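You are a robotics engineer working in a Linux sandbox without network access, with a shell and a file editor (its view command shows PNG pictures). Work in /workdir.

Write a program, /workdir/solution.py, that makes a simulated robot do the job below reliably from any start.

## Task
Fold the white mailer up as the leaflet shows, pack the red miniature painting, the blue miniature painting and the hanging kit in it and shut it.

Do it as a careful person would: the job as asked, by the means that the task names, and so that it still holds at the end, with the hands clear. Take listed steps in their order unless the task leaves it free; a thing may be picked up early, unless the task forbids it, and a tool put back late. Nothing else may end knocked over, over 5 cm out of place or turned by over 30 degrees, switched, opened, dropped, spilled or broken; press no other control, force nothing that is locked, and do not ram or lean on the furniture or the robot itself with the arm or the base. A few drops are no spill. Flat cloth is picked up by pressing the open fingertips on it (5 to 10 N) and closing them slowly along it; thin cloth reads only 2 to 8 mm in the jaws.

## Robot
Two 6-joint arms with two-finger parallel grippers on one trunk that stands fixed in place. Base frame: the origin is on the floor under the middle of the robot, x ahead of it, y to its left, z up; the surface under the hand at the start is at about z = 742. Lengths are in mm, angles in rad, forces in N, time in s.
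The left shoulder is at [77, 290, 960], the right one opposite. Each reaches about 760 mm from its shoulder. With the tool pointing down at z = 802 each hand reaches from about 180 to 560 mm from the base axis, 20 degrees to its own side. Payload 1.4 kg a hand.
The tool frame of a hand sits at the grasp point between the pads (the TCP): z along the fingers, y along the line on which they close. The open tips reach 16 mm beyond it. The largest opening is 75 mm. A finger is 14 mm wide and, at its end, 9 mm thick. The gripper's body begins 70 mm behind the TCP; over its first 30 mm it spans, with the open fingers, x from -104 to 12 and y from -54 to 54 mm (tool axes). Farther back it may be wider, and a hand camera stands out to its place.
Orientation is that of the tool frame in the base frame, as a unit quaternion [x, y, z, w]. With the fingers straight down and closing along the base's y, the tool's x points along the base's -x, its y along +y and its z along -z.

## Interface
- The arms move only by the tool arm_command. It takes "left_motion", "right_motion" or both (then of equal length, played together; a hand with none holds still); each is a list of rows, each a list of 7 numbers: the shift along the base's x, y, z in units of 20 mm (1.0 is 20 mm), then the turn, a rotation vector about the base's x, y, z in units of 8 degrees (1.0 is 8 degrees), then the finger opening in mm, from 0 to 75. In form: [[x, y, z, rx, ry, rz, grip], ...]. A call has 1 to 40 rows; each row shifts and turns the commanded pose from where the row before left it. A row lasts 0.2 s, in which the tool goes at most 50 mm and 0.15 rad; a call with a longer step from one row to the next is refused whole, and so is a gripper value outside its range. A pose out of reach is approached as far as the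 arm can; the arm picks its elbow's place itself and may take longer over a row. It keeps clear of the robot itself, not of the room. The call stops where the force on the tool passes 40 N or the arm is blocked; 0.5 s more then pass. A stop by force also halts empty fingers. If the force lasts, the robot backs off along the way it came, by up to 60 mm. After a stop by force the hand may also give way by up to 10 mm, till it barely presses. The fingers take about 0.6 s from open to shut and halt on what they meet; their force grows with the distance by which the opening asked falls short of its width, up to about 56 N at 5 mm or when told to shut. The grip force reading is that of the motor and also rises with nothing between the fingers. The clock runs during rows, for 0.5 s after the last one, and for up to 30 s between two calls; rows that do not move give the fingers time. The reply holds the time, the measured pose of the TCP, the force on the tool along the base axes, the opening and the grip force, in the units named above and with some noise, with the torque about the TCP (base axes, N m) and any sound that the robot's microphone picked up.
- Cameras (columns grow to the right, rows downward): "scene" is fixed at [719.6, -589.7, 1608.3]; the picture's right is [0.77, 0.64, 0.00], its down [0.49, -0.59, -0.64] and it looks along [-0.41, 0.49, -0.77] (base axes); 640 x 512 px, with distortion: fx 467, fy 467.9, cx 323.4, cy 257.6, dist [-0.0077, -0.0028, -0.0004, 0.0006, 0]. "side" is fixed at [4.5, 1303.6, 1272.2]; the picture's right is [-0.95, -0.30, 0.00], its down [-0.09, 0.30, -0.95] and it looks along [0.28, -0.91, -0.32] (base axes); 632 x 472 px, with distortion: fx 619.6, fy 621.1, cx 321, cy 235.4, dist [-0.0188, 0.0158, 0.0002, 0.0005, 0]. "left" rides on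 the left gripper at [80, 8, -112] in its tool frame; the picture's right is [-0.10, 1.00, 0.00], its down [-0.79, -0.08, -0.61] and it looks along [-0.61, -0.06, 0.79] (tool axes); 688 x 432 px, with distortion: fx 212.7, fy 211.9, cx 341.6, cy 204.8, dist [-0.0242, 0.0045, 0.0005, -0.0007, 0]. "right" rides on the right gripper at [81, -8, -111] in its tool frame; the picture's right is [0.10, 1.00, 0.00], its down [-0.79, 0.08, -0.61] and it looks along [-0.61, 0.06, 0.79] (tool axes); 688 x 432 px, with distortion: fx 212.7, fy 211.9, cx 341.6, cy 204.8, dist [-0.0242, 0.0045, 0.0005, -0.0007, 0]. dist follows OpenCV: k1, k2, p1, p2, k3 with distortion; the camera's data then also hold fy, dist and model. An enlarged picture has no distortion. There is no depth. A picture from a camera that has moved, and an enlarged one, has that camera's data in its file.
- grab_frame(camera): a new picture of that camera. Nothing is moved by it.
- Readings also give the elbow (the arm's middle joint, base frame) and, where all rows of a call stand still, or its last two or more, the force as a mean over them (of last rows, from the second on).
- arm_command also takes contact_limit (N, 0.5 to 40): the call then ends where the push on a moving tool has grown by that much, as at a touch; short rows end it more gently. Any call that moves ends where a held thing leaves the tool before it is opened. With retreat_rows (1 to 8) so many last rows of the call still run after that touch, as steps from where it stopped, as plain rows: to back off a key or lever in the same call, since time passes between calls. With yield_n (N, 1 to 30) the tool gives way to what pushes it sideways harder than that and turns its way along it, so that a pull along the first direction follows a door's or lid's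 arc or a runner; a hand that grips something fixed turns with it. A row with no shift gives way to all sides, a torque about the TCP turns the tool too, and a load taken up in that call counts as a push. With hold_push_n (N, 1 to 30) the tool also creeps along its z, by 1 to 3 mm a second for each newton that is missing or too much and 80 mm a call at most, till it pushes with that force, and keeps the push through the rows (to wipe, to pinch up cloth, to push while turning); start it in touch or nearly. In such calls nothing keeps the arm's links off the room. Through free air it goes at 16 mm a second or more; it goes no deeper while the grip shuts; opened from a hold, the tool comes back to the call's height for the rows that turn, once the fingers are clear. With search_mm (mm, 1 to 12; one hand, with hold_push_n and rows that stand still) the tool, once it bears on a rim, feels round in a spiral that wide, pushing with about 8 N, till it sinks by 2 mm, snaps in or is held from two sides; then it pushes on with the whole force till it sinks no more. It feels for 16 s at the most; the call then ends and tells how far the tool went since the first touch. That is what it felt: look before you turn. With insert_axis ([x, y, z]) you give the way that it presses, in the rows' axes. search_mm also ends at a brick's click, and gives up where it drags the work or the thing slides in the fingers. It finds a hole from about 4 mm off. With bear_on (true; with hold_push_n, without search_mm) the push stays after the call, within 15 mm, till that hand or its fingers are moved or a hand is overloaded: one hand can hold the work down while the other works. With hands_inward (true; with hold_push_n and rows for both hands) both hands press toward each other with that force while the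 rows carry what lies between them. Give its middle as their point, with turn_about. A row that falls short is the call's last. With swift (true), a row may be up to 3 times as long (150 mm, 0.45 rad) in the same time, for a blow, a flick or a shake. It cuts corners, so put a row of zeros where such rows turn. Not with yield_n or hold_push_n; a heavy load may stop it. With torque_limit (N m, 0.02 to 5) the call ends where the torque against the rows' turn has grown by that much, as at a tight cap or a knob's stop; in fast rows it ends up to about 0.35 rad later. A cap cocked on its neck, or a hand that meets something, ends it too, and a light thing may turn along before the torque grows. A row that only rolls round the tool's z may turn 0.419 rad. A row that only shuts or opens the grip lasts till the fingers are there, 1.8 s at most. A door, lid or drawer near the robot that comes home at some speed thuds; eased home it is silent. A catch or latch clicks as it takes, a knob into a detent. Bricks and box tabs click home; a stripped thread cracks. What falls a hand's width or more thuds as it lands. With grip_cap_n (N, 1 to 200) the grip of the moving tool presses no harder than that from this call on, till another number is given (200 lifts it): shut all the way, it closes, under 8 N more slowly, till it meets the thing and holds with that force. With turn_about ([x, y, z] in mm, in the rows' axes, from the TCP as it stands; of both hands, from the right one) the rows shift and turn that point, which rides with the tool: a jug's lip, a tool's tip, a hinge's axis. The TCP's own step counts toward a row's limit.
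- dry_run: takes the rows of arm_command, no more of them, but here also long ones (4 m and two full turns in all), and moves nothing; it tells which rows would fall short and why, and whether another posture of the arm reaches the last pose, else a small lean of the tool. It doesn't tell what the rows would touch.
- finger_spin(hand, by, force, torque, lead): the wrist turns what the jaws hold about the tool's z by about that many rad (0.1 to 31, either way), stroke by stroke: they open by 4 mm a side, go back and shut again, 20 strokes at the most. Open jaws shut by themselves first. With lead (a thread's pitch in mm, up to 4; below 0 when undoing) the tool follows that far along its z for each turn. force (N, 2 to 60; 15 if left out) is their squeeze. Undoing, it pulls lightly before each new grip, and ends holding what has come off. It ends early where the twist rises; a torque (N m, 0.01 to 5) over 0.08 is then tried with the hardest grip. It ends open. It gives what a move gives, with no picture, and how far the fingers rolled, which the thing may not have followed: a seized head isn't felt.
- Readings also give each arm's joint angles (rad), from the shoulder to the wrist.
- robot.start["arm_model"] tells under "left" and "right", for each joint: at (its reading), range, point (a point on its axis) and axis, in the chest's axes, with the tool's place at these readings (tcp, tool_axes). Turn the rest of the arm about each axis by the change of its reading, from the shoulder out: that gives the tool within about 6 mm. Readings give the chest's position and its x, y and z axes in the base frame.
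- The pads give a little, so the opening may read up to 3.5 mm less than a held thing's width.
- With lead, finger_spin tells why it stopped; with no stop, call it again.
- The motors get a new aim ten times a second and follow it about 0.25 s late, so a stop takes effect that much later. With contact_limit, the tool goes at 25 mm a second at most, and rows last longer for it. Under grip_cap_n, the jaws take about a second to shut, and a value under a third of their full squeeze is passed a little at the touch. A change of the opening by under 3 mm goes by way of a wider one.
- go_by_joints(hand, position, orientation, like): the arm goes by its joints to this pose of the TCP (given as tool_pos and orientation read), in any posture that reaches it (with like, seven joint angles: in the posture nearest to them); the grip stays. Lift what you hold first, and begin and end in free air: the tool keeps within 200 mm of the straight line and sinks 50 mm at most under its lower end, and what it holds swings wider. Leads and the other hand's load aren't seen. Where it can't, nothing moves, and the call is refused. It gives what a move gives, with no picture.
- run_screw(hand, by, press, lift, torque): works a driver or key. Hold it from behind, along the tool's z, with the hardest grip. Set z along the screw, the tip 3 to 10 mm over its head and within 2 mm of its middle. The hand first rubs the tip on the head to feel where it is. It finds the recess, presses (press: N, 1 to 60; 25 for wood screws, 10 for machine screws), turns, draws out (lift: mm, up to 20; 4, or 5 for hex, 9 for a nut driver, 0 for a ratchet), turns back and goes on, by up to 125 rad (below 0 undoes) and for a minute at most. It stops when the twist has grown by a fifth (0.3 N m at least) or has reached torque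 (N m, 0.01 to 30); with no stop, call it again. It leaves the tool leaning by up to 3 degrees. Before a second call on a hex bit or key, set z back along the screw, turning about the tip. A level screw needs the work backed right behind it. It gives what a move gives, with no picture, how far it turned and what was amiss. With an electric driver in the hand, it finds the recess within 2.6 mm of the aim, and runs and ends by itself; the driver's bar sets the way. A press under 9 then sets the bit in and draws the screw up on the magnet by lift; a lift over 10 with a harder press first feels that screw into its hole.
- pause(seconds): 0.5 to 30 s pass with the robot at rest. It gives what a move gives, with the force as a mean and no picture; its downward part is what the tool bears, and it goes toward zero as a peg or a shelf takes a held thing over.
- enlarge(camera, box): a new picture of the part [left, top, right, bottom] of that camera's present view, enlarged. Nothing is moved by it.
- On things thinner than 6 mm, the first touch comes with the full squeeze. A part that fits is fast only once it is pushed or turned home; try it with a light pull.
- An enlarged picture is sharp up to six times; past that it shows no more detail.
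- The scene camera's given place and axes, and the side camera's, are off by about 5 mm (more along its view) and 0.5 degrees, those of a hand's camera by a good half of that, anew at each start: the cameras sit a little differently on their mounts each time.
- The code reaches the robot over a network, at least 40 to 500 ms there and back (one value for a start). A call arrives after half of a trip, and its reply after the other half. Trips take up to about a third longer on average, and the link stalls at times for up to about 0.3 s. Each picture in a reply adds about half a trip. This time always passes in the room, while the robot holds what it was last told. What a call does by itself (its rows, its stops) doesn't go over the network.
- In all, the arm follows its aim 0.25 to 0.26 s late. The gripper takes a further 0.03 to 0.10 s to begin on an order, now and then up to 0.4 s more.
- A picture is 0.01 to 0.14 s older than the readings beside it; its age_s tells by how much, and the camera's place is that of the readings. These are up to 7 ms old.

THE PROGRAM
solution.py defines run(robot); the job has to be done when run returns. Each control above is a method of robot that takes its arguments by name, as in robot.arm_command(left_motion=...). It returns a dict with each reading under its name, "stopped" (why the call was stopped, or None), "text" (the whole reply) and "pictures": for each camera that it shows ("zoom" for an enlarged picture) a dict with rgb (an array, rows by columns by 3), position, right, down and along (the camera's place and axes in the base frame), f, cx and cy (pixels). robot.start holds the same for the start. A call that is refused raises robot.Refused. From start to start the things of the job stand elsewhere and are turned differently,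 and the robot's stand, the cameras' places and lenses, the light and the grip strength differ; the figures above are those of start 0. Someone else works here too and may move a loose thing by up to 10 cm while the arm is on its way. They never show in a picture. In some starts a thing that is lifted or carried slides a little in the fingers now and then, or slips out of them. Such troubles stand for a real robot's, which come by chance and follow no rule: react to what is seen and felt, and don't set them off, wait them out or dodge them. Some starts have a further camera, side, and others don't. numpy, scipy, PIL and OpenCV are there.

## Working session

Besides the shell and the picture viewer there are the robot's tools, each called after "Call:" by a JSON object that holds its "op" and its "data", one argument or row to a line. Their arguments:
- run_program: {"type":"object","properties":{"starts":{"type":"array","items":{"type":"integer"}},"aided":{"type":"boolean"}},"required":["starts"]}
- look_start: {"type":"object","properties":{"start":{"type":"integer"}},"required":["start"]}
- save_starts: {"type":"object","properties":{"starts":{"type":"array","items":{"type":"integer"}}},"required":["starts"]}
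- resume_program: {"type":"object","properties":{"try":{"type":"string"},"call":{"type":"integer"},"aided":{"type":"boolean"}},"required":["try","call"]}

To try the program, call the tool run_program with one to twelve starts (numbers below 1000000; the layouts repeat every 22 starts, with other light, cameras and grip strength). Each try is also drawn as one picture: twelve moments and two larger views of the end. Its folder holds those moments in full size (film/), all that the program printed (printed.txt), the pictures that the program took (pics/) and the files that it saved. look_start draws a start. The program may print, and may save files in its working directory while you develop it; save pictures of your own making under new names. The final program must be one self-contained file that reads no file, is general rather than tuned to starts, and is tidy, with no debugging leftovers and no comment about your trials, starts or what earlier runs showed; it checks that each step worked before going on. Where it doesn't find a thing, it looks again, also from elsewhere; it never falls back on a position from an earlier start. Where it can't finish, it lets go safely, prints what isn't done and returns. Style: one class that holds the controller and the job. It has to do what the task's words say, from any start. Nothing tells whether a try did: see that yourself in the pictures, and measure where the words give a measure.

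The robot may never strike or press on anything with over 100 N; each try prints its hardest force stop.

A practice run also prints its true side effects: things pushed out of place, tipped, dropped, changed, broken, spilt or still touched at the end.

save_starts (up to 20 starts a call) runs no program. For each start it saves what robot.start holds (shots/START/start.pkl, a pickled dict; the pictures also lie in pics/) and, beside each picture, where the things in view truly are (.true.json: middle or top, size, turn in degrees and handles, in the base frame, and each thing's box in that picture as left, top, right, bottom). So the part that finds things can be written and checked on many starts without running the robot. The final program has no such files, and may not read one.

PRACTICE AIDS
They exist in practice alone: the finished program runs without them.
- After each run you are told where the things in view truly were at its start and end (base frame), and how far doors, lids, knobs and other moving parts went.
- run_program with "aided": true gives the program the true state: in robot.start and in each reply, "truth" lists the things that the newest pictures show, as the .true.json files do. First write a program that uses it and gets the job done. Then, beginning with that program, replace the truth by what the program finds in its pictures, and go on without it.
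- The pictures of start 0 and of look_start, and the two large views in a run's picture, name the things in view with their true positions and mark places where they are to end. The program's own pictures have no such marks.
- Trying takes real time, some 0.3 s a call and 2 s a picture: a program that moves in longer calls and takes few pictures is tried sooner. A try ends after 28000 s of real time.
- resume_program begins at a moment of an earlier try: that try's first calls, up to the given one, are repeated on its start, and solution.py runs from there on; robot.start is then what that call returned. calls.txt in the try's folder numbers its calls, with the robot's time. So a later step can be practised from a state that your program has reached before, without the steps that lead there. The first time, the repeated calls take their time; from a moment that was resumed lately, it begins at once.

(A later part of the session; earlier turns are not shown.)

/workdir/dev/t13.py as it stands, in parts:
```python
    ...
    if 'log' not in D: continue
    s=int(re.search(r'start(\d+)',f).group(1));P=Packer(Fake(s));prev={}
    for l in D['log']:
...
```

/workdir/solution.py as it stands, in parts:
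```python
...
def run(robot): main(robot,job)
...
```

Call:
{"op": "run_program", "data": {
  "starts": [0,2,3,6,10,12,14,19],
  "aided": true
}}

```text
start 0: the program ran to its end; ended at 943 s after 601 calls; force stops 0; side effects: none; picture: runs/081_start0/film.png
truly, at the start (base frame, mm): white mailer middle [410.0, -20.0, 743.0], turned -155.0 degrees; red miniature painting middle [297.0, 303.0, 750.0], turned -125.0 degrees; white mailer inside top [412.0, -24.0, 745.0], turned -155.0 degrees; blue miniature painting middle [364.0, 187.0, 750.0], turned -174.0 degrees; hanging kit middle [272.0, -393.0, 750.0], turned -174.0 degrees; white mailer right back ear middle [344.0, -152.0, 743.0], turned to 0.0 degrees (shut 90.0, open 0.0); white mailer right outer wall middle [292.0, -75.0, 743.0], turned to -0.0 degrees (shut 90.0, open 0.0); white mailer right wall top middle [256.0, -91.0, 743.0], turned to 0.0 degrees (shut 90.0, open 0.0); white mailer front wall middle [371.0, 64.0, 743.0], turned to 0.0 degrees (shut 90.0, open 0.0); white mailer right inner wall middle [220.0, -108.0, 743.0], turned to 0.0 degrees (shut 90.0, open 0.0); white mailer right front ear middle [267.0, 15.0, 743.0], turned to -0.0 degrees (shut 90.0, open 0.0); white mailer right lid wing middle [388.0, -233.0, 743.0], turned to 0.0 degrees (shut 90.0, open 0.0); white mailer back wall middle [449.0, -105.0, 743.0], turned to -0.0 degrees (shut 90.0, open 0.0); white mailer left front ear middle [477.0, 111.0, 743.0], turned to -0.0 degrees (shut 90.0, open 0.0); white mailer lid middle [487.0, -188.0, 743.0], turned to -0.0 degrees (shut 90.0, open 0.0); white mailer left outer wall middle [528.0, 34.0, 743.0], turned to -0.0 degrees (shut 90.0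, open 0.0)
truly, at the end (base frame, mm): white mailer middle [340.0, 15.0, 743.0], turned -89.0 degrees; red miniature painting middle [356.0, 19.0, 753.0], turned 90.0 degrees; white mailer inside top [344.0, 15.0, 745.0], turned -89.0 degrees; blue miniature painting middle [355.0, 18.0, 769.0], turned 89.0 degrees; hanging kit middle [353.0, 11.0, 785.0], turned -90.0 degrees; white mailer right lid wing middle [348.0, -90.0, 835.0], turned to -34.5 degrees (shut 90.0, open 0.0); white mailer left wall top middle [339.0, 105.0, 817.0], turned to 84.2 degrees (shut 90.0, open 0.0); white mailer right wall top middle [341.0, -76.0, 817.0], turned to 83.0 degrees (shut 90.0, open 0.0); white mailer left outer wall middle [339.0, 108.0, 780.0], turned to 89.6 degrees (shut 90.0, open 0.0); white mailer left lid wing middle [344.0, 92.0, 793.0], turned to 100.7 degrees (shut 90.0, open 0.0); white mailer left inner wall middle [339.0, 101.0, 781.0], turned to 95.2 degrees (shut 90.0, open 0.0); white mailer left front ear middle [308.0, 105.0, 779.0], turned to 89.5 degrees (shut 90.0, open 0.0); white mailer left back ear middle [372.0, 105.0, 780.0], turned to 89.5 degrees (shut 90.0, open 0.0); white mailer right outer wall middle [341.0, -79.0, 780.0], turned to 89.6 degrees (shut 90.0, open 0.0); white mailer right back ear middle [374.0, -75.0, 780.0], turned to 89.5 degrees (shut 90.0, open 0.0); white mailer right inner wall middle [341.0, -72.0, 781.0], turned to 96.4 degrees (shut 90.0, open 0.0)
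truly, parts that move: white mailer right back ear turns from 90 (shut) to 0 (open) degrees: 0 at the start, -45 to 168 on the way, 89.5 at the end; white mailer right outer wall turns from 90 (shut) to 0 (open) degrees: -0 at the start, -0 to 90.4 on the way, 89.6 at the end; white mailer right wall top turns from 90 (shut) to 0 (open) degrees: 0 at the start, 0 to 84.6 on the way, 83 at the end; white mailer front wall turns from 90 (shut) to 0 (open) degrees: 0 at the start, 0 to 160.2 on the way, 90.1 at the end; white mailer right inner wall turns from 90 (shut) to 0 (open) degrees: 0 at the start, 0 to 112.7 on the way, 96.4 at the end; white mailer right front ear turns from 90 (shut) to 0 (open) degrees: -0 at the start, -70.2 to 172 on the way, 89.5 at the end; white mailer right lid wing turns from 90 (shut) to 0 (open) degrees: 0 at the start, -34.5 to 15.1 on the way, -34.5 at the end; white mailer back wall turns from 90 (shut) to 0 (open) degrees: -0 at the start, -0 to 152.4 on the way, 86.8 at the end

start 2: the program ran to its end; ended at 844 s after 537 calls; force stops 0; side effects: none; picture: runs/081_start2/film.png
truly, at the start (base frame, mm): white mailer middle [421.0, -37.0, 743.0], turned -51.0 degrees; red miniature painting middle [351.0, 449.0, 750.0], turned 153.0 degrees; white mailer inside top [424.0, -34.0, 745.0], turned -51.0 degrees; blue miniature painting middle [391.0, 265.0, 750.0], turned -55.0 degrees; hanging kit middle [412.0, -292.0, 750.0], turned -116.0 degrees; white mailer front wall middle [349.0, -95.0, 743.0], turned to 0.0 degrees (shut 90.0, open 0.0); white mailer left front ear middle [277.0, -4.0, 743.0], turned to -0.0 degrees (shut 90.0, open 0.0); white mailer right front ear middle [421.0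, -184.0, 743.0], turned to -0.0 degrees (shut 90.0, open 0.0); white mailer left inner wall middle [290.0, 126.0, 743.0], turned to 0.0 degrees (shut 90.0, open 0.0); white mailer left wall top middle [315.0, 96.0, 743.0], turned to 0.0 degrees (shut 90.0, open 0.0); white mailer left outer wall middle [340.0, 65.0, 743.0], turned to -0.0 degrees (shut 90.0, open 0.0); white mailer right outer wall middle [502.0, -138.0, 743.0], turned to -0.0 degrees (shut 90.0, open 0.0); white mailer left back ear middle [421.0, 110.0, 743.0], turned to 0.0 degrees (shut 90.0, open 0.0); white mailer back wall middle [494.0, 21.0, 743.0], turned to -0.0 degrees (shut 90.0, open 0.0); white mailer right wall top middle [527.0, -169.0, 743.0], turned to 0.0 degrees (shut 90.0, open 0.0); white mailer left lid wing middle [496.0, 163.0, 743.0], turned to 0.0 degrees (shut 90.0, open 0.0)
truly, at the end (base frame, mm): white mailer middle [339.0, 4.0, 743.0], turned -89.0 degrees; red miniature painting middle [349.0, 7.0, 753.0], turned 90.0 degrees; white mailer inside top [343.0, 4.0, 745.0], turned -89.0 degrees; blue miniature painting middle [352.0, 11.0, 769.0], turned -88.0 degrees; hanging kit middle [351.0, 4.0, 785.0], turned -89.0 degrees; white mailer right lid wing middle [343.0, -101.0, 831.0], turned to -30.6 degrees (shut 90.0, open 0.0); white mailer right wall top middle [341.0, -86.0, 817.0], turned to 89.8 degrees (shut 90.0, open 0.0); white mailer left wall top middle [337.0, 94.0, 817.0], turned to 83.9 degrees (shut 90.0, open 0.0); white mailer right outer wall middle [341.0, -89.0, 780.0], turned to 89.6 degrees (shut 90.0, open 0.0); white mailer left outer wall middle [337.0, 98.0, 780.0], turned to 89.7 degrees (shut 90.0, open 0.0); white mailer right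 inner wall middle [341.0, -82.0, 781.0], turned to 89.6 degrees (shut 90.0, open 0.0); white mailer right front ear middle [310.0, -87.0, 779.0], turned to 89.5 degrees (shut 90.0, open 0.0); white mailer right back ear middle [372.0, -85.0, 779.0], turned to 89.5 degrees (shut 90.0, open 0.0); white mailer left inner wall middle [337.0, 91.0, 781.0], turned to 95.5 degrees (shut 90.0, open 0.0); white mailer left front ear middle [306.0, 94.0, 779.0], turned to 89.5 degrees (shut 90.0, open 0.0); white mailer left back ear middle [368.0, 95.0, 779.0], turned to 89.5 degrees (shut 90.0, open 0.0)
truly, parts that move: white mailer front wall turns from 90 (shut) to 0 (open) degrees: 0 at the start, 0 to 149.1 on the way, 90.2 at the end; white mailer left front ear turns from 90 (shut) to 0 (open) degrees: -0 at the start, -30.4 to 172 on the way, 89.5 at the end; white mailer right front ear turns from 90 (shut) to 0 (open) degrees: -0 at the start, -30.4 to 172 on the way, 89.5 at the end; white mailer left inner wall turns from 90 (shut) to 0 (open) degrees: 0 at the start, 0 to 112.4 on the way, 95.5 at the end; white mailer left wall top turns from 90 (shut) to 0 (open) degrees: 0 at the start, 0 to 86.6 on the way, 83.9 at the end; white mailer left outer wall turns from 90 (shut) to 0 (open) degrees: -0 at the start, -0 to 90.5 on the way, 89.7 at the end; white mailer right outer wall turns from 90 (shut) to 0 (open) degrees: -0 at the start, -0 to 90.4 on the way, 89.6 at the end; white mailer left back ear turns from 90 (shut) to 0 (open) degrees: 0 at the start, -46.3 to 172 on the way, 89.5 at the end

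start 3: the program ran to its end; ended at 879 s after 511 calls; force stops 0; side effects: art mailer front is still touched; art mailer left dust is still touched; art mailer right inner is still touched; picture: runs/081_start3/film.png
truly, at the start (base frame, mm): white mailer middle [451.0, -122.0, 743.0], turned 8.0 degrees; red miniature painting middle [491.0, 376.0, 750.0], turned 78.0 degrees; white mailer inside top [450.0, -118.0, 745.0], turned 8.0 degrees; blue miniature painting middle [365.0, 279.0, 750.0], turned 0.0 degrees; hanging kit middle [276.0, -240.0, 750.0], turned 81.0 degrees; white mailer tuck flap middle [415.0, 148.0, 743.0], turned to -0.0 degrees (shut 90.0, open 0.0); white mailer left lid wing middle [319.0, 46.0, 743.0], turned to 0.0 degrees (shut 90.0, open 0.0); white mailer lid middle [427.0, 61.0, 743.0], turned to -0.0 degrees (shut 90.0, open 0.0); white mailer left outer wall middle [322.0, -139.0, 743.0], turned to -0.0 degrees (shut 90.0, open 0.0); white mailer left wall top middle [283.0, -144.0, 743.0], turned to 0.0 degrees (shut 90.0, open 0.0); white mailer left inner wall middle [244.0, -149.0, 743.0], turned to 0.0 degrees (shut 90.0, open 0.0); white mailer left back ear middle [325.0, -46.0, 743.0], turned to 0.0 degrees (shut 90.0, open 0.0); white mailer left front ear middle [349.0, -228.0, 743.0], turned to -0.0 degrees (shut 90.0, open 0.0); white mailer right lid wing middle [535.0, 75.0, 743.0], turned to 0.0 degrees (shut 90.0, open 0.0); white mailer back wall middle [439.0, -29.0, 743.0], turned to -0.0 degrees (shut 90.0, open 0.0); white mailer front wall middle [463.0, -213.0, 743.0], turned to 0.0 degrees (shut 90.0, open 0.0)
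truly, at the end (base frame, mm): white mailer middle [373.0, -4.0, 743.0], turned -101.0 degrees; red miniature painting middle [382.0, -2.0, 753.0], turned -101.0 degrees; white mailer inside top [377.0, -4.0, 745.0], turned -101.0 degrees; blue miniature painting middle [381.0, -6.0, 769.0], turned -103.0 degrees; hanging kit middle [383.0, -8.0, 785.0], turned 79.0 degrees; white mailer left lid wing middle [474.0, 86.0, 869.0], turned to 23.0 degrees (shut 90.0, open 0.0); white mailer right front ear middle [327.0, -86.0, 777.0], turned to 89.9 degrees (shut 90.0, open 0.0); white mailer front wall middle [319.0, 7.0, 780.0], turned to 92.4 degrees (shut 90.0, open 0.0); white mailer right inner wall middle [349.0, -127.0, 814.0], turned to 73.9 degrees (shut 90.0, open 0.0); white mailer right outer wall middle [350.0, -124.0, 765.0], turned to 35.7 degrees (shut 90.0, open 0.0); white mailer right back ear middle [398.0, -103.0, 784.0], turned to 83.3 degrees (shut 90.0, open 0.0); white mailer left inner wall middle [396.0, 115.0, 817.0], turned to 72.1 degrees (shut 90.0, open 0.0); white mailer right wall top middle [344.0, -155.0, 789.0], turned to 33.6 degrees (shut 90.0, open 0.0); white mailer left back ear middle [432.0, 79.0, 784.0], turned to 85.5 degrees (shut 90.0, open 0.0); white mailer left wall top middle [401.0, 144.0, 794.0], turned to 34.3 degrees (shut 90.0, open 0.0); white mailer back wall middle [439.0, -16.0, 779.0], turned to 73.1 degrees (shut 90.0, open 0.0)
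truly, parts that move: white mailer tuck flap turns from 90 (shut) to 0 (open) degrees: -0 at the start, -2.1 to 1.4 on the way, 1.3 at the end; white mailer left lid wing turns from 90 (shut) to 0 (open) degrees: 0 at the start, 0 to 23 on the way, 23 at the end; white mailer lid turns from 90 (shut) to 0 (open) degrees: -0 at the start, -7 to 13.2 on the way, 0.1 at the end; white mailer left outer wall turns from 90 (shut) to 0 (open) degrees: -0 at the start, -0 to 90.5 on the way, 40 at the end; white mailer left wall top turns from 90 (shut) to 0 (open) degrees: 0 at the start, -0.1 to 68.4 on the way, 34.3 at the end; white mailer left inner wall turns from 90 (shut) to 0 (open) degrees: 0 at the start, -0.2 to 125.9 on the way, 72.1 at the end; white mailer left back ear turns from 90 (shut) to 0 (open) degrees: 0 at the start, -47.4 to 167.6 on the way, 85.5 at the end; white mailer left front ear turns from 90 (shut) to 0 (open) degrees: -0 at the start, -68 to 172 on the way, 87.8 at the end

start 6: the program ran to its end; ended at 190 s after 119 calls; force stops 0; side effects: art mailer is still touched; picture: runs/081_start6/film.png
truly, at the start (base frame, mm): white mailer middle [425.0, -86.0, 743.0], turned -87.0 degrees; red miniature painting middle [455.0, 335.0, 750.0], turned 65.0 degrees; white mailer inside top [429.0, -86.0, 745.0], turned -87.0 degrees; blue miniature painting middle [335.0, 282.0, 750.0], turned -1.0 degrees; hanging kit middle [248.0, -191.0, 750.0], turned 111.0 degrees; white mailer front wall middle [332.0, -91.0, 743.0], turned to 0.0 degrees (shut 90.0, open 0.0); white mailer left front ear middle [327.0, 24.0, 743.0], turned to -0.0 degrees (shut 90.0, open 0.0); white mailer right front ear middle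 [340.0, -206.0, 743.0], turned to -0.0 degrees (shut 90.0, open 0.0); white mailer left inner wall middle [413.0, 123.0, 743.0], turned to 0.0 degrees (shut 90.0, open 0.0); white mailer left wall top middle [415.0, 84.0, 743.0], turned to 0.0 degrees (shut 90.0, open 0.0); white mailer left outer wall middle [417.0, 44.0, 743.0], turned to -0.0 degrees (shut 90.0, open 0.0); white mailer right outer wall middle [432.0, -216.0, 743.0], turned to -0.0 degrees (shut 90.0, open 0.0); white mailer right wall top middle [434.0, -256.0, 743.0], turned to 0.0 degrees (shut 90.0, open 0.0); white mailer back wall middle [518.0, -81.0, 743.0], turned to -0.0 degrees (shut 90.0, open 0.0); white mailer right inner wall middle [437.0, -295.0, 743.0], turned to 0.0 degrees (shut 90.0, open 0.0); white mailer left back ear middle [510.0, 34.0, 743.0], turned to 0.0 degrees (shut 90.0, open 0.0)
truly, at the end (base frame, mm): white mailer middle [425.0, -86.0, 743.0], turned -87.0 degrees; red miniature painting middle [349.0, 401.0, 750.0], turned 160.0 degrees; white mailer inside top [429.0, -86.0, 745.0], turned -87.0 degrees; blue miniature painting middle [473.0, 400.0, 750.0], turned -19.0 degrees; hanging kit middle [360.0, -535.0, 750.0], turned -160.0 degrees; white mailer right outer wall middle [432.0, -216.0, 743.0], turned to 0.0 degrees (shut 90.0, open 0.0); white mailer back wall middle [518.0, -81.0, 743.0], turned to 0.0 degrees (shut 90.0, open 0.0); white mailer right back ear middle [523.0, -196.0, 743.0], turned to 0.0 degrees (shut 90.0, open 0.0); white mailer right wall top middle [435.0, -256.0, 744.0], turned to -0.0 degrees (shut 90.0, open 0.0); white mailer right front ear middle [340.0, -206.0, 744.0], turned to 0.0 degrees (shut 90.0, open 0.0);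 white mailer front wall middle [332.0, -91.0, 744.0], turned to 0.0 degrees (shut 90.0, open 0.0); white mailer left front ear middle [327.0, 24.0, 744.0], turned to 0.0 degrees (shut 90.0, open 0.0); white mailer right inner wall middle [437.0, -295.0, 744.0], turned to -0.0 degrees (shut 90.0, open 0.0); white mailer right lid wing middle [615.0, -184.0, 744.0], turned to 0.0 degrees (shut 90.0, open 0.0); white mailer lid middle [609.0, -75.0, 744.0], turned to -0.0 degrees (shut 90.0, open 0.0); white mailer left back ear middle [510.0, 34.0, 744.0], turned to 0.0 degrees (shut 90.0, open 0.0)
truly, parts that move: white mailer front wall turns from 90 (shut) to 0 (open) degrees: 0 at the start, 0 to 2.3 on the way, 0 at the end; white mailer left front ear turns from 90 (shut) to 0 (open) degrees: -0 at the start, -0 to -0 on the way, 0 at the end; white mailer right front ear turns from 90 (shut) to 0 (open) degrees: -0 at the start, -0 to -0 on the way, 0 at the end; white mailer left inner wall turns from 90 (shut) to 0 (open) degrees: 0 at the start, 0 to 0 on the way, -0 at the end; white mailer left wall top turns from 90 (shut) to 0 (open) degrees: 0 at the start, 0 to 0 on the way, -0 at the end; white mailer left outer wall turns from 90 (shut) to 0 (open) degrees: -0 at the start, -0 to -0 on the way, 0 at the end; white mailer right outer wall turns from 90 (shut) to 0 (open) degrees: -0 at the start, -0 to -0 on the way, 0 at the end; white mailer right wall top turns from 90 (shut) to 0 (open) degrees: 0 at the start, 0 to 0 on the way, -0 at the end

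start 10: the program ran to its end; ended at 295 s after 192 calls; force stops 0; side effects: none; picture: runs/081_start10/film.png
truly, at the start (base frame, mm): white mailer middle [415.0, 164.0, 743.0], turned -131.0 degrees; red miniature painting middle [348.0, 385.0, 750.0], turned -162.0 degrees; white mailer inside top [418.0, 161.0, 745.0], turned -131.0 degrees; blue miniature painting middle [232.0, 307.0, 750.0], turned -86.0 degrees; hanging kit middle [310.0, -131.0, 750.0], turned -118.0 degrees; white mailer right wall top middle [305.0, 35.0, 743.0], turned to 0.0 degrees (shut 90.0, open 0.0); white mailer right inner wall middle [280.0, 5.0, 743.0], turned to 0.0 degrees (shut 90.0, open 0.0); white mailer right outer wall middle [331.0, 65.0, 743.0], turned to -0.0 degrees (shut 90.0, open 0.0); white mailer right front ear middle [271.0, 136.0, 743.0], turned to -0.0 degrees (shut 90.0, open 0.0); white mailer right back ear middle [410.0, 17.0, 743.0], turned to 0.0 degrees (shut 90.0, open 0.0); white mailer front wall middle [345.0, 224.0, 743.0], turned to 0.0 degrees (shut 90.0, open 0.0); white mailer left front ear middle [421.0, 311.0, 743.0], turned to -0.0 degrees (shut 90.0, open 0.0); white mailer back wall middle [486.0, 103.0, 743.0], turned to -0.0 degrees (shut 90.0, open 0.0); white mailer right lid wing middle [484.0, -39.0, 743.0], turned to 0.0 degrees (shut 90.0, open 0.0); white mailer left outer wall middle [500.0, 263.0, 743.0], turned to -0.0 degrees (shut 90.0, open 0.0); white mailer lid middle [556.0, 44.0, 743.0], turned to -0.0 degrees (shut 90.0, open 0.0)
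truly, at the end (base frame, mm): white mailer middle [432.0, 155.0, 744.0], turned -135.0 degrees; red miniature painting middle [348.0, 385.0, 750.0], turned -162.0 degrees; white mailer inside top [435.0, 152.0, 745.0], turned -135.0 degrees; blue miniature painting middle [329.0, 516.0, 750.0], turned -19.0 degrees; hanging kit middle [350.0, -526.0, 750.0], turned -159.0 degrees; white mailer front wall middle [367.0, 220.0, 745.0], turned to 3.1 degrees (shut 90.0, open 0.0); white mailer left front ear middle [448.0, 301.0, 745.0], turned to -0.0 degrees (shut 90.0, open 0.0); white mailer right front ear middle [286.0, 137.0, 745.0], turned to -0.0 degrees (shut 90.0, open 0.0); white mailer left outer wall middle [524.0, 247.0, 744.0], turned to -0.0 degrees (shut 90.0, open 0.0); white mailer right outer wall middle [341.0, 62.0, 744.0], turned to 0.0 degrees (shut 90.0, open 0.0); white mailer left wall top middle [552.0, 276.0, 743.0], turned to 0.0 degrees (shut 90.0, open 0.0); white mailer right wall top middle [313.0, 34.0, 744.0], turned to 0.0 degrees (shut 90.0, open 0.0); white mailer left inner wall middle [579.0, 304.0, 744.0], turned to 0.0 degrees (shut 90.0, open 0.0); white mailer back wall middle [499.0, 89.0, 744.0], turned to -0.0 degrees (shut 90.0, open 0.0); white mailer right lid wing middle [487.0, -52.0, 744.0], turned to 0.0 degrees (shut 90.0, open 0.0); white mailer right inner wall middle [286.0, 6.0, 744.0], turned to 0.0 degrees (shut 90.0, open 0.0)
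truly, parts that move: white mailer right wall top turns from 90 (shut) to 0 (open) degrees: 0 at the start, 0 to 0 on the way, 0 at the end; white mailer right inner wall turns from 90 (shut) to 0 (open) degrees: 0 at the start, 0 to 0 on the way, 0 at the end; white mailer right outer wall turns from 90 (shut) to 0 (open) degrees: -0 at the start, -0 to 0.8 on the way, 0 at the end; white mailer right front ear turns from 90 (shut) to 0 (open) degrees: -0 at the start, -0 to -0 on the way, -0 at the end; white mailer right back ear turns from 90 (shut) to 0 (open) degrees: 0 at the start, 0 to 0.1 on the way, 0.1 at the end; white mailer front wall turns from 90 (shut) to 0 (open) degrees: 0 at the start, 0 to 19 on the way, 3.1 at the end; white mailer left front ear turns from 90 (shut) to 0 (open) degrees: -0 at the start, -0 to -0 on the way, -0 at the end; white mailer back wall turns from 90 (shut) to 0 (open) degrees: -0 at the start, -0.2 to 7.5 on the way, -0 at the end

start 12: the program ran to its end; ended at 119 s after 71 calls; force stops 0; side effects: none; picture: runs/081_start12/film.png
truly, at the start (base frame, mm): white mailer middle [367.0, -36.0, 743.0], turned 54.0 degrees; red miniature painting middle [363.0, 253.0, 750.0], turned 96.0 degrees; white mailer inside top [364.0, -34.0, 745.0], turned 54.0 degrees; blue miniature painting middle [252.0, 287.0, 750.0], turned -49.0 degrees; hanging kit middle [329.0, -293.0, 750.0], turned -129.0 degrees; white mailer right lid wing middle [281.0, 160.0, 743.0], turned to 0.0 degrees (shut 90.0, open 0.0); white mailer right back ear middle [360.0, 111.0, 743.0], turned to 0.0 degrees (shut 90.0, open 0.0); white mailer lid middle [217.0, 71.0, 743.0], turned to -0.0 degrees (shut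 90.0, open 0.0); white mailer back wall middle [291.0, 18.0, 743.0], turned to -0.0 degrees (shut 90.0, open 0.0); white mailer left back ear middle [226.0, -76.0, 743.0], turned to 0.0 degrees (shut 90.0, open 0.0); white mailer left outer wall middle [292.0, -142.0, 743.0], turned to -0.0 degrees (shut 90.0, open 0.0); white mailer tuck flap middle [146.0, 122.0, 743.0], turned to -0.0 degrees (shut 90.0, open 0.0); white mailer left wall top middle [268.0, -174.0, 743.0], turned to 0.0 degrees (shut 90.0, open 0.0); white mailer right outer wall middle [443.0, 70.0, 743.0], turned to -0.0 degrees (shut 90.0, open 0.0); white mailer right wall top middle [466.0, 102.0, 743.0], turned to 0.0 degrees (shut 90.0, open 0.0); white mailer left inner wall middle [246.0, -206.0, 743.0], turned to 0.0 degrees (shut 90.0, open 0.0)
truly, at the end (base frame, mm): white mailer middle [367.0, -36.0, 743.0], turned 54.0 degrees; red miniature painting middle [347.0, 408.0, 750.0], turned 162.0 degrees; white mailer inside top [364.0, -34.0, 745.0], turned 54.0 degrees; blue miniature painting middle [469.0, 412.0, 750.0], turned -18.0 degrees; hanging kit middle [329.0, -293.0, 750.0], turned -129.0 degrees; white mailer left front ear middle [375.0, -183.0, 743.0], turned to -0.0 degrees (shut 90.0, open 0.0); leaflet middle [722.0, 380.0, 875.0], turned -102.0 degrees; white mailer left inner wall middle [246.0, -206.0, 743.0], turned to 0.0 degrees (shut 90.0, open 0.0); white mailer left wall top middle [268.0, -174.0, 743.0], turned to 0.0 degrees (shut 90.0, open 0.0); white mailer left outer wall middle [292.0, -142.0, 743.0], turned to -0.0 degrees (shut 90.0, open 0.0); white mailer right inner wall middle [489.0, 134.0, 743.0], turned to 0.0 degrees (shut 90.0, open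 0.0); white mailer front wall middle [443.0, -90.0, 743.0], turned to 0.0 degrees (shut 90.0, open 0.0); white mailer right wall top middle [466.0, 102.0, 743.0], turned to 0.0 degrees (shut 90.0, open 0.0); white mailer right lid wing middle [281.0, 160.0, 743.0], turned to 0.0 degrees (shut 90.0, open 0.0); white mailer right back ear middle [360.0, 111.0, 743.0], turned to 0.0 degrees (shut 90.0, open 0.0); white mailer left back ear middle [226.0, -76.0, 743.0], turned to 0.0 degrees (shut 90.0, open 0.0)
truly, parts that move: white mailer right lid wing turns from 90 (shut) to 0 (open) degrees: 0 at the start, 0 to 0 on the way, 0 at the end; white mailer right back ear turns from 90 (shut) to 0 (open) degrees: 0 at the start, 0 to 0 on the way, 0 at the end; white mailer lid turns from 90 (shut) to 0 (open) degrees: -0 at the start, -0 to -0 on the way, -0 at the end; white mailer back wall turns from 90 (shut) to 0 (open) degrees: -0 at the start, -0 to -0 on the way, -0 at the end; white mailer left back ear turns from 90 (shut) to 0 (open) degrees: 0 at the start, 0 to 0 on the way, 0 at the end; white mailer left outer wall turns from 90 (shut) to 0 (open) degrees: -0 at the start, -0 to -0 on the way, -0 at the end; white mailer tuck flap turns from 90 (shut) to 0 (open) degrees: -0 at the start, -0 to -0 on the way, -0 at the end; white mailer left wall top turns from 90 (shut) to 0 (open) degrees: 0 at the start, 0 to 0 on the way, 0 at the end

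start 14: the program ran to its end; ended at 743 s after 414 calls; force stops 0; side effects: none; picture: runs/081_start14/film.png
truly, at the start (base frame, mm): white mailer middle [402.0, 118.0, 743.0], turned -8.0 degrees; red miniature painting middle [232.0, 322.0, 750.0], turned 52.0 degrees; white mailer inside top [403.0, 122.0, 745.0], turned -8.0 degrees; blue miniature painting middle [287.0, 458.0, 750.0], turned 173.0 degrees; hanging kit middle [536.0, -91.0, 750.0], turned -107.0 degrees; white mailer left lid wing middle [321.0, 316.0, 743.0], turned to 0.0 degrees (shut 90.0, open 0.0); white mailer left back ear middle [302.0, 226.0, 743.0], turned to 0.0 degrees (shut 90.0, open 0.0); white mailer lid middle [429.0, 301.0, 743.0], turned to -0.0 degrees (shut 90.0, open 0.0); white mailer tuck flap middle [442.0, 388.0, 743.0], turned to -0.0 degrees (shut 90.0, open 0.0); white mailer back wall middle [416.0, 211.0, 743.0], turned to -0.0 degrees (shut 90.0, open 0.0); white mailer left wall top middle [234.0, 143.0, 743.0], turned to 0.0 degrees (shut 90.0, open 0.0); white mailer left outer wall middle [274.0, 137.0, 743.0], turned to -0.0 degrees (shut 90.0, open 0.0); white mailer left inner wall middle [196.0, 149.0, 743.0], turned to 0.0 degrees (shut 90.0, open 0.0); white mailer right lid wing middle [537.0, 285.0, 743.0], turned to 0.0 degrees (shut 90.0, open 0.0); white mailer right back ear middle [530.0, 192.0, 743.0], turned to 0.0 degrees (shut 90.0, open 0.0); white mailer left front ear middle [275.0, 45.0, 743.0], turned to -0.0 degrees (shut 90.0, open 0.0)
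truly, at the end (base frame, mm): white mailer middle [363.0, 0.0, 749.0], turned -89.0 degrees; red miniature painting middle [603.0, -46.0, 754.0], turned -33.0 degrees; white mailer inside top [367.0, 0.0, 750.0], turned -89.0 degrees; blue miniature painting middle [287.0, 458.0, 750.0], turned 173.0 degrees; hanging kit middle [354.0, -531.0, 750.0], turned -161.0 degrees; white mailer right lid wing middle [548.0, -107.0, 745.0], turned to 1.2 degrees (shut 90.0, open 0.0); white mailer lid middle [547.0, 2.0, 744.0], turned to -1.7 degrees (shut 90.0, open 0.0); white mailer tuck flap middle [635.0, 3.0, 744.0], turned to 0.1 degrees (shut 90.0, open 0.0); white mailer right back ear middle [456.0, -114.0, 745.0], turned to 1.2 degrees (shut 90.0, open 0.0); white mailer back wall middle [456.0, 1.0, 744.0], turned to 6.7 degrees (shut 90.0, open 0.0); white mailer left lid wing middle [545.0, 111.0, 745.0], turned to 0.9 degrees (shut 90.0, open 0.0); white mailer left wall top middle [367.0, 141.0, 807.0], turned to 39.4 degrees (shut 90.0, open 0.0); white mailer left inner wall middle [369.0, 107.0, 823.0], turned to 71.9 degrees (shut 90.0, open 0.0); white mailer right inner wall middle [369.0, -154.0, 790.0], turned to 13.3 degrees (shut 90.0, open 0.0); white mailer left back ear middle [453.0, 116.0, 745.0], turned to 1.1 degrees (shut 90.0, open 0.0); white mailer right outer wall middle [364.0, -130.0, 749.0], turned to 0.6 degrees (shut 90.0, open 0.0)
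truly, parts that move: white mailer left lid wing turns from 90 (shut) to 0 (open) degrees: 0 at the start, 0 to 1.2 on the way, 0.9 at the end; white mailer left back ear turns from 90 (shut) to 0 (open) degrees: 0 at the start, 0 to 2.6 on the way, 1.1 at the end; white mailer lid turns from 90 (shut) to 0 (open) degrees: -0 at the start, -2.9 to 0.3 on the way, -1.7 at the end; white mailer tuck flap turns from 90 (shut) to 0 (open) degrees: -0 at the start, -0.1 to 0.1 on the way, 0.1 at the end; white mailer back wall turns from 90 (shut) to 0 (open) degrees: -0 at the start, -0 to 96 on the way, 6.7 at the end; white mailer left wall top turns from 90 (shut) to 0 (open) degrees: 0 at the start, 0 to 73 on the way, 39.4 at the end; white mailer left outer wall turns from 90 (shut) to 0 (open) degrees: -0 at the start, -6.1 to 90.4 on the way, 49 at the end; white mailer left inner wall turns from 90 (shut) to 0 (open) degrees: 0 at the start, -4.9 to 119.8 on the way, 71.9 at the end

start 19: the program ran to its end; ended at 1066 s after 617 calls; force stops 0; side effects: none; picture: runs/081_start19/film.png
truly, at the start (base frame, mm): white mailer middle [489.0, -56.0, 743.0], turned -124.0 degrees; red miniature painting middle [448.0, 184.0, 750.0], turned 155.0 degrees; white mailer inside top [492.0, -58.0, 745.0], turned -124.0 degrees; blue miniature painting middle [528.0, 294.0, 750.0], turned 8.0 degrees; hanging kit middle [430.0, -381.0, 750.0], turned 102.0 degrees; white mailer front wall middle [412.0, -4.0, 743.0], turned to 0.0 degrees (shut 90.0, open 0.0); white mailer right front ear middle [348.0, -100.0, 743.0], turned to -0.0 degrees (shut 90.0, open 0.0); white mailer left front ear middle [478.0, 91.0, 743.0], turned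 to -0.0 degrees (shut 90.0, open 0.0); white mailer right wall top middle [393.0, -197.0, 743.0], turned to 0.0 degrees (shut 90.0, open 0.0); white mailer right outer wall middle [415.0, -164.0, 743.0], turned to -0.0 degrees (shut 90.0, open 0.0); white mailer right inner wall middle [371.0, -229.0, 743.0], turned to 0.0 degrees (shut 90.0, open 0.0); white mailer left outer wall middle [562.0, 51.0, 743.0], turned to -0.0 degrees (shut 90.0, open 0.0); white mailer left wall top middle [584.0, 84.0, 743.0], turned to 0.0 degrees (shut 90.0, open 0.0); white mailer left inner wall middle [606.0, 117.0, 743.0], turned to 0.0 degrees (shut 90.0, open 0.0); white mailer right back ear middle [499.0, -203.0, 743.0], turned to 0.0 degrees (shut 90.0, open 0.0); white mailer back wall middle [566.0, -109.0, 743.0], turned to -0.0 degrees (shut 90.0, open 0.0)
truly, at the end (base frame, mm): white mailer middle [355.0, -1.0, 743.0], turned -89.0 degrees; red miniature painting middle [366.0, 3.0, 753.0], turned 93.0 degrees; white mailer inside top [359.0, 0.0, 745.0], turned -89.0 degrees; blue miniature painting middle [366.0, 4.0, 769.0], turned -87.0 degrees; hanging kit middle [360.0, -3.0, 785.0], turned 93.0 degrees; white mailer left lid wing middle [372.0, 109.0, 853.0], turned to -1.2 degrees (shut 90.0, open 0.0); white mailer left wall top middle [352.0, 148.0, 796.0], turned to 33.4 degrees (shut 90.0, open 0.0); white mailer right lid wing middle [377.0, -109.0, 854.0], turned to -2.2 degrees (shut 90.0, open 0.0); white mailer right wall top middle [358.0, -151.0, 793.0], turned to 40.6 degrees (shut 90.0, open 0.0); white mailer left inner wall middle [352.0, 114.0, 811.0], turned to 86.0 degrees (shut 90.0, open 0.0); white mailer right inner wall middle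 [357.0, -118.0, 809.0], turned to 79.6 degrees (shut 90.0, open 0.0); white mailer left outer wall middle [352.0, 120.0, 768.0], turned to 42.3 degrees (shut 90.0, open 0.0); white mailer right outer wall middle [357.0, -122.0, 767.0], turned to 39.3 degrees (shut 90.0, open 0.0); white mailer left front ear middle [321.0, 87.0, 779.0], turned to 94.6 degrees (shut 90.0, open 0.0); white mailer left back ear middle [386.0, 87.0, 780.0], turned to 96.7 degrees (shut 90.0, open 0.0); white mailer right front ear middle [325.0, -91.0, 779.0], turned to 89.6 degrees (shut 90.0, open 0.0)
truly, parts that move: white mailer front wall turns from 90 (shut) to 0 (open) degrees: 0 at the start, 0 to 152.8 on the way, 89.3 at the end; white mailer right front ear turns from 90 (shut) to 0 (open) degrees: -0 at the start, -45.2 to 172 on the way, 89.6 at the end; white mailer left front ear turns from 90 (shut) to 0 (open) degrees: -0 at the start, -45.2 to 172 on the way, 94.6 at the end; white mailer right wall top turns from 90 (shut) to 0 (open) degrees: 0 at the start, 0 to 69.2 on the way, 40.6 at the end; white mailer right outer wall turns from 90 (shut) to 0 (open) degrees: -0 at the start, -0 to 90.5 on the way, 39.3 at the end; white mailer right inner wall turns from 90 (shut) to 0 (open) degrees: 0 at the start, 0 to 120.4 on the way, 79.6 at the end; white mailer left outer wall turns from 90 (shut) to 0 (open) degrees: -0 at the start, -0.2 to 90.5 on the way, 42.3 at the end; white mailer left wall top turns from 90 (shut) to 0 (open) degrees: 0 at the start, 0 to 64.5 on the way, 33.4 at the end
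```

```bash
cd /workdir; cat > dev/lg.py <<'E'
"""lg.py run[_startN] [from-tag] [to-tag] [hand l|r|b|n] [angles,comma]: compact log"""
import sys,re,glob
a=sys.argv[1:]+['']*5
for f in sorted(glob.glob(f'/workdir/runs/{a[0]}{"" if "start" in a[0] else "_*"}/log.txt'),key=lambda f:int(re.search(r'start(\d+)',f)[1])):
    print('#####',f.split('/')[3]);on=not a[1];prev={};pend='';hand=a[3] or 'n';want=a[4].split(',') if a[4] else None
    for l in open(f):
        l=l.rstrip()
        if l.startswith('=='):
            if on: print(l)
            if a[2] and l.startswith('== '+a[2]+' call'): break
            if a[1] and l.startswith('== '+a[1]+' call'): on=True
            continue
        if l.startswith('['):
            m=re.search(r' l:(.*) r:(.*)',l);pend=''
            if m and hand!='n': pend=re.sub(r'\s+',' ',(' l:'+m[1] if hand in 'lb' else '')+(' r:'+m[2] if hand in 'rb' else '')).replace('[ ','[')
            continue
        m=re.match(r'\s+#(\d+) (.*?) ?((?:[a-zA-Z]+=-?\d+\?? )*)\| dM \[(.*?)\] ?(.*)',l)
        if m:
            now={k:v for k,v in re.findall(r'([a-zA-Z]+)=(-?\d+)',m[3])}
            ch=[f'{k}={now.get(k,0)}' for k in {**prev,**now} if (k in want if want else abs(int(now.get(k,0))-int(prev.get(k,0)))>1)]
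            prev={k:(v if abs(int(v)-int(prev.get(k,0)))>1 else prev.get(k,0)) for k,v in now.items()}
            d=[round(float(x)) for x in m[4].split()]
            if on: print(f'#{m[1]} {m[2]}',*ch,*([f'd{d}'.replace(' ','')] if max(map(abs,d))>1 else []),m[5],pend)
            pend='';continue
        if on and not l.startswith(('  File','    ','Traceback')) or on and '!!' in l: print(re.sub(r'\s+',' ',l)[:170])
E
python3 dev/lg.py 081 '' standard | grep -v "^ spotted"; grep -h -B3 "Error" runs/081_start{6,12}/log.txt | cut -c1-150
```

```text
##### 081_start0
 calibrated 18 [1.1 1.1 3.7 2.9 2.1 1.3 2.1 2.3 1.9 1.4 2.2 2.1 0.9 1.9 2.5 2.1 2.1 2.8] [ 0. -0.4 0. 0.2 -0.1 0.1] [-0. -0. 0.2 -0.2 0. -0.1] [ 29.8 399.2 -66.7]
#25 look  
== ready call 92 t=125.2
 plan 26.12 left (-20, 0)
 !! 96 None ["right hand out of reach, approached as far as the arm can: row 16 (row 16: the arm would meet the robot's body; short by 7.0 mm and 0.035 rad)"]
#41 flicked F=39 d[5,6,-2]  
#42 stroked F=101 d[4,13,-5]  
#49 look F=49 d[2,11,-6]  
== front call 119 t=172.3
 drag ('right', -15, 180) 22 32
#56 look d[-5,0,0]  
 drag ('right', 30, 0) 12 12
== station call 144 t=218.9
#57 rolled F=8 B=98 d[2,69,-1] tilt98 
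#58 down F=94 B=38 d[4,3,-1]  
#59 over F=34 B=142 rbe=-10 lbe=-10 d[3,1,0]  
#60 back set rbe=-23 B=91 T=-2 lbe=-23 d[3,0,0]  
 !! 172 None ["right hand out of reach, approached as far as the arm can: row 1 (row 1: the arm can't take that pose from this posture; short by 0.0 mm and 0.052 rad)"]
#61 free F=53 B=82 d[2,-2,-2]  
#62 over F=142 rfe=-10 lfe=-10 d[3,0,-1]  
#63 front set F=96 rfe=-39 B=84 lfe=-39 d[3,0,-1]  
#70 look d[3,-1,-1]  
== walls call 197 t=348.3
 drag ('right', 0, 0) 16 20
#77 look F=90 d[4,-5,0]  
 drag ('right', 0, 180) 6 6
#84 look B=82  
== standard call 233 t=394.5
##### 081_start2
 calibrated 18 [1.7 2. 2.1 2.8 1.3 3.5 3. 2.9 2.2 2. 2.8 1.8 2.2 1.3 3. 2.2 3.6 2.4] [ 0.2 0.1 -0. -0.1 0.1 0.1] [ 0.1 -0.1 -0.2 0.4 0. 0.1] [ 45.5 416.1 37.7]
#25 look  
== ready call 85 t=134.2
 plan 23.26 right (-20, 0)
#41 flicked F=39  
#42 stroked F=113  
#49 look F=54 rfe=-2  
== front call 114 t=185.3
 drag ('right', 30, 0) 13 13
== station call 120 t=200.7
#50 rolled F=2 B=102 d[4,70,-1] tilt103 
#51 down F=94 B=39 d[5,3,-1]  
#52 over F=35 B=142 lbe=-10 rbe=-10 d[2,-2,0]  
#53 back set lbe=-24 B=92 rbe=-24 T=-2 d[4,-3,0]  
#54 free F=50 B=82 d[1,3,-2]  
#55 over F=142 rfe=-8 lfe=-8 d[3,5,0]  
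#56 front set F=89 lfe=-14 rfe=-14 B=84 d[2,4,0]  
#63 look d[2,4,0]  
== walls call 174 t=333.1
 drag ('right', 0, 0) 16 20
#70 look lbe=-22 d[4,-2,0]  
 drag ('right', 0, 180) 6 6
#77 look F=87 d[1,-2,0]  
== standard call 210 t=380.9
##### 081_start3
 calibrated 18 [1.6 1.7 3.1 3.5 2.1 1.8 2.4 2.3 1.1 1.9 1.8 2.7 1.6 1.8 1.6 2.2 1.3 1.1] [ 0. -0.1 -0.1 0.1 0.1 -0. ] [ 0. 0. -0.4 0.4 0. 0. ] [146.2 439.9 94. ]
#25 look  
== ready call 79 t=123.5
 plan 15.64 right (20, 0)
#38 flicked F=42  
#39 stroked F=111  
#46 look F=56  
== front call 109 t=183.8
 drag ('right', 30, 0) 3 3
== station call 115 t=194.1
#47 rolled F=2 B=103 d[0,71,-1] tilt103 
#48 down B=41 F=94 d[-1,6,-1]  
#49 over B=143 F=35 lbe=-12 rbe=-12 d[-2,-4,0]  
#50 back set T=-2 lbe=-25 B=92 rbe=-25 d[-2,-4,0]  
#51 free B=83 F=52 d[-3,2,-2]  
#52 over F=143 lfe=-11 rfe=-11 d[-1,4,-1]  
#53 front set lfe=-36 F=95 rfe=-36 d[-1,3,-1]  
#60 look d[-2,3,-1]  
== walls call 169 t=333.6
 drag ('right', 0, 0) 16 20
#67 look F=90 d[2,-2,0]  
 drag ('right', 0, 180) 6 6
#74 look d[-2,0,0]  
== standard call 205 t=387.1
##### 081_start6
 calibrated 18 [1.6 1.3 2.6 2.6 0.9 1.5 4. 2.7 1.8 1.4 2.7 2.4 1.6 2.1 1.7 2.2 2.3 1.9] [ 0.1 -0.2 0.3 0. 0.1 0.1] [-0.1 -0.3 0.2 0.1 0. -0.1] [ 86.8 418. 2.8]
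#25 look  
== ready call 103 t=153.4
 plan 14.86 left (-20, 180)
 !! 113 None ['left hand out of reach, approached as far as the arm can: row 6 (row 6: the arm would meet the other arm; short by 4.0 mm and 0.0 rad)']
#43 flicked F=2  
#44 stroked F=0  
RuntimeError: a place is out of reach of the right hand
##### 081_start10
 calibrated 18 [2.2 1.2 2.1 1.9 1.2 1.4 2.3 2.8 0.8 2.1 1.3 2. 3.1 0.8 2.2 2.2 1.8 2.1] [ 0.1 -0. -0.1 0.1 0.1 0.2] [ 0.1 -0.2 0. 0.1 0. -0.1] [-155.9 430.6 -41.9]
#25 look  
== ready call 77 t=116.9
 plan 23.7 left (-20, 0)
 !! 83 stopped in row 19 (right hand): the arm was blocked (hand on something outside); the commanded pose is now the measured one []
#37 flicked F=19 B=8 d[-6,20,-4] tilt7 
#38 stroked F=3 B=0 d[-6,20,-4]  
#45 look d[-4,19,-4]  
== front call 107 t=173.0
 drag ('left', 15, 180) 13 32
#52 look  
 drag ('left', 15, 180) 13 32
#59 look  
 drag ('left', 15, 180) 13 32
#66 look  
 drag ('left', 15, 180) 13 32
#73 look  
 drag ('left', 15, 180) 13 32
#80 look  
RuntimeError: the mailer could not be turned
##### 081_start12
 calibrated 18 [2.2 1.7 2.5 2.4 2.3 2. 2.6 2.1 1.6 1.4 1.6 1.9 1.7 1.5 1.7 2.5 2.5 1.7] [-0.1 -0.2 0. 0.2 0. -0. ] [ 0.1 -0.1 0.1 0.1 0. 0.1] [ 46.5 355.9 142.6]
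#25 look  
RuntimeError: a place is out of reach of the left hand
##### 081_start14
 calibrated 18 [2.6 2.9 3.8 2.3 2.7 1.3 1.7 1.4 1.5 1.6 2.3 2. 2.2 1.3 1.9 3. 2.7 2.3] [-0. -0.1 0. 0.2 -0. -0. ] [ 0.1 -0.2 -0.1 0.2 0.1 0.1] [-115.7 400.5 81.5]
#25 look  
== ready call 76 t=118.7
 plan 14.95 right (5, 0)
#37 flicked F=39  
#38 stroked F=117  
#45 look F=59  
== front call 105 t=169.8
 drag ('right', 30, 0) 10 10
== station call 110 t=182.0
#46 rolled F=10 B=96 lo=-6 d[-3,74,0] tilt96 
#47 down B=6 lo=2 F=92 L=-3 d[1,5,-2] tilt1 
#48 over F=35 d[-9,2,2]  
#49 back set d[-8,1,2]  
#50 free L=0 B=8 F=51 d[-9,2,2] tilt8 
#51 over B=0 lfe=-4 F=138 rfe=-3 d[-9,2,2]  
#52 front set lfe=-1 F=84 rfe=-1 B=15 ro=2 d[-9,4,2] tilt15 
#59 look lo=0 ro=0 li=-5 d[-9,3,2] tilt14 
== walls call 162 t=316.2
 drag ('right', 0, 0) 17 21
#66 look B=13 F=73 lo=2 d[0,-7,0] tilt13 
 drag ('right', 0, 180) 6 6
#73 look F=67 d[3,-12,0] tilt11 
== standard call 198 t=364.4
##### 081_start19
 calibrated 18 [1.9 1.7 1.6 2.9 2. 1.9 1.6 2.2 1.7 1.3 1.4 1.8 1.1 1.3 2.4 2.6 2.5 2.4] [ 0.1 -0.2 0.1 0.1 0. -0. ] [ 0.1 -0.1 0. -0. 0.1 -0. ] [ 50.9 477.9 -33.8]
#25 look  
== ready call 94 t=146.3
 plan 18.67 left (-8, 0)
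#42 flicked F=35  
#43 stroked F=111 d[-1,3,-2]  
#50 look F=56 d[0,2,-2]  
== front call 123 t=201.1
 drag ('right', 0, 180) 18 26
#57 look d[-4,-4,0]  
 drag ('right', 30, 0) 10 10
== station call 147 t=250.2
#58 rolled F=2 B=102 d[0,69,-1] tilt102 
#59 down F=94 B=40  
#60 over F=34 B=143 rbe=-12 lbe=-12  
#61 back set rbe=-20 B=90 lbe=-20 d[-1,-2,0]  
#62 free F=50 B=82 d[-1,-1,-2]  
#63 over F=143 rfe=-10 lfe=-10  
#64 front set F=91 rfe=-22 lfe=-22  
#71 look  
== walls call 201 t=390.2
 drag ('right', 0, 0) 17 21
#78 look d[3,-5,0]  
 drag ('right', 0, 180) 6 6
#85 look F=89  
== standard call 236 t=440.2
    self.move({hand: [goal, up(12) @ goal, up(40) @ goal @ up(-70)]})
    ~~~~~~~~~^^^^^^^^^^^^^^^^^^^^^^^^^^^^^^^^^^^^^^^^^^^^^^^^^^^^^^^^
  File "/workdir/dev/sol.py", line 343, in move
    raise RuntimeError(f'a place is out of reach of the {hand} hand')
RuntimeError: a place is out of reach of the right hand
--
    self.move({hand: up(100) @ goal})
    ~~~~~~~~~^^^^^^^^^^^^^^^^^^^^^^^^
  File "/workdir/dev/sol.py", line 343, in move
    raise RuntimeError(f'a place is out of reach of the {hand} hand')
RuntimeError: a place is out of reach of the left hand
```

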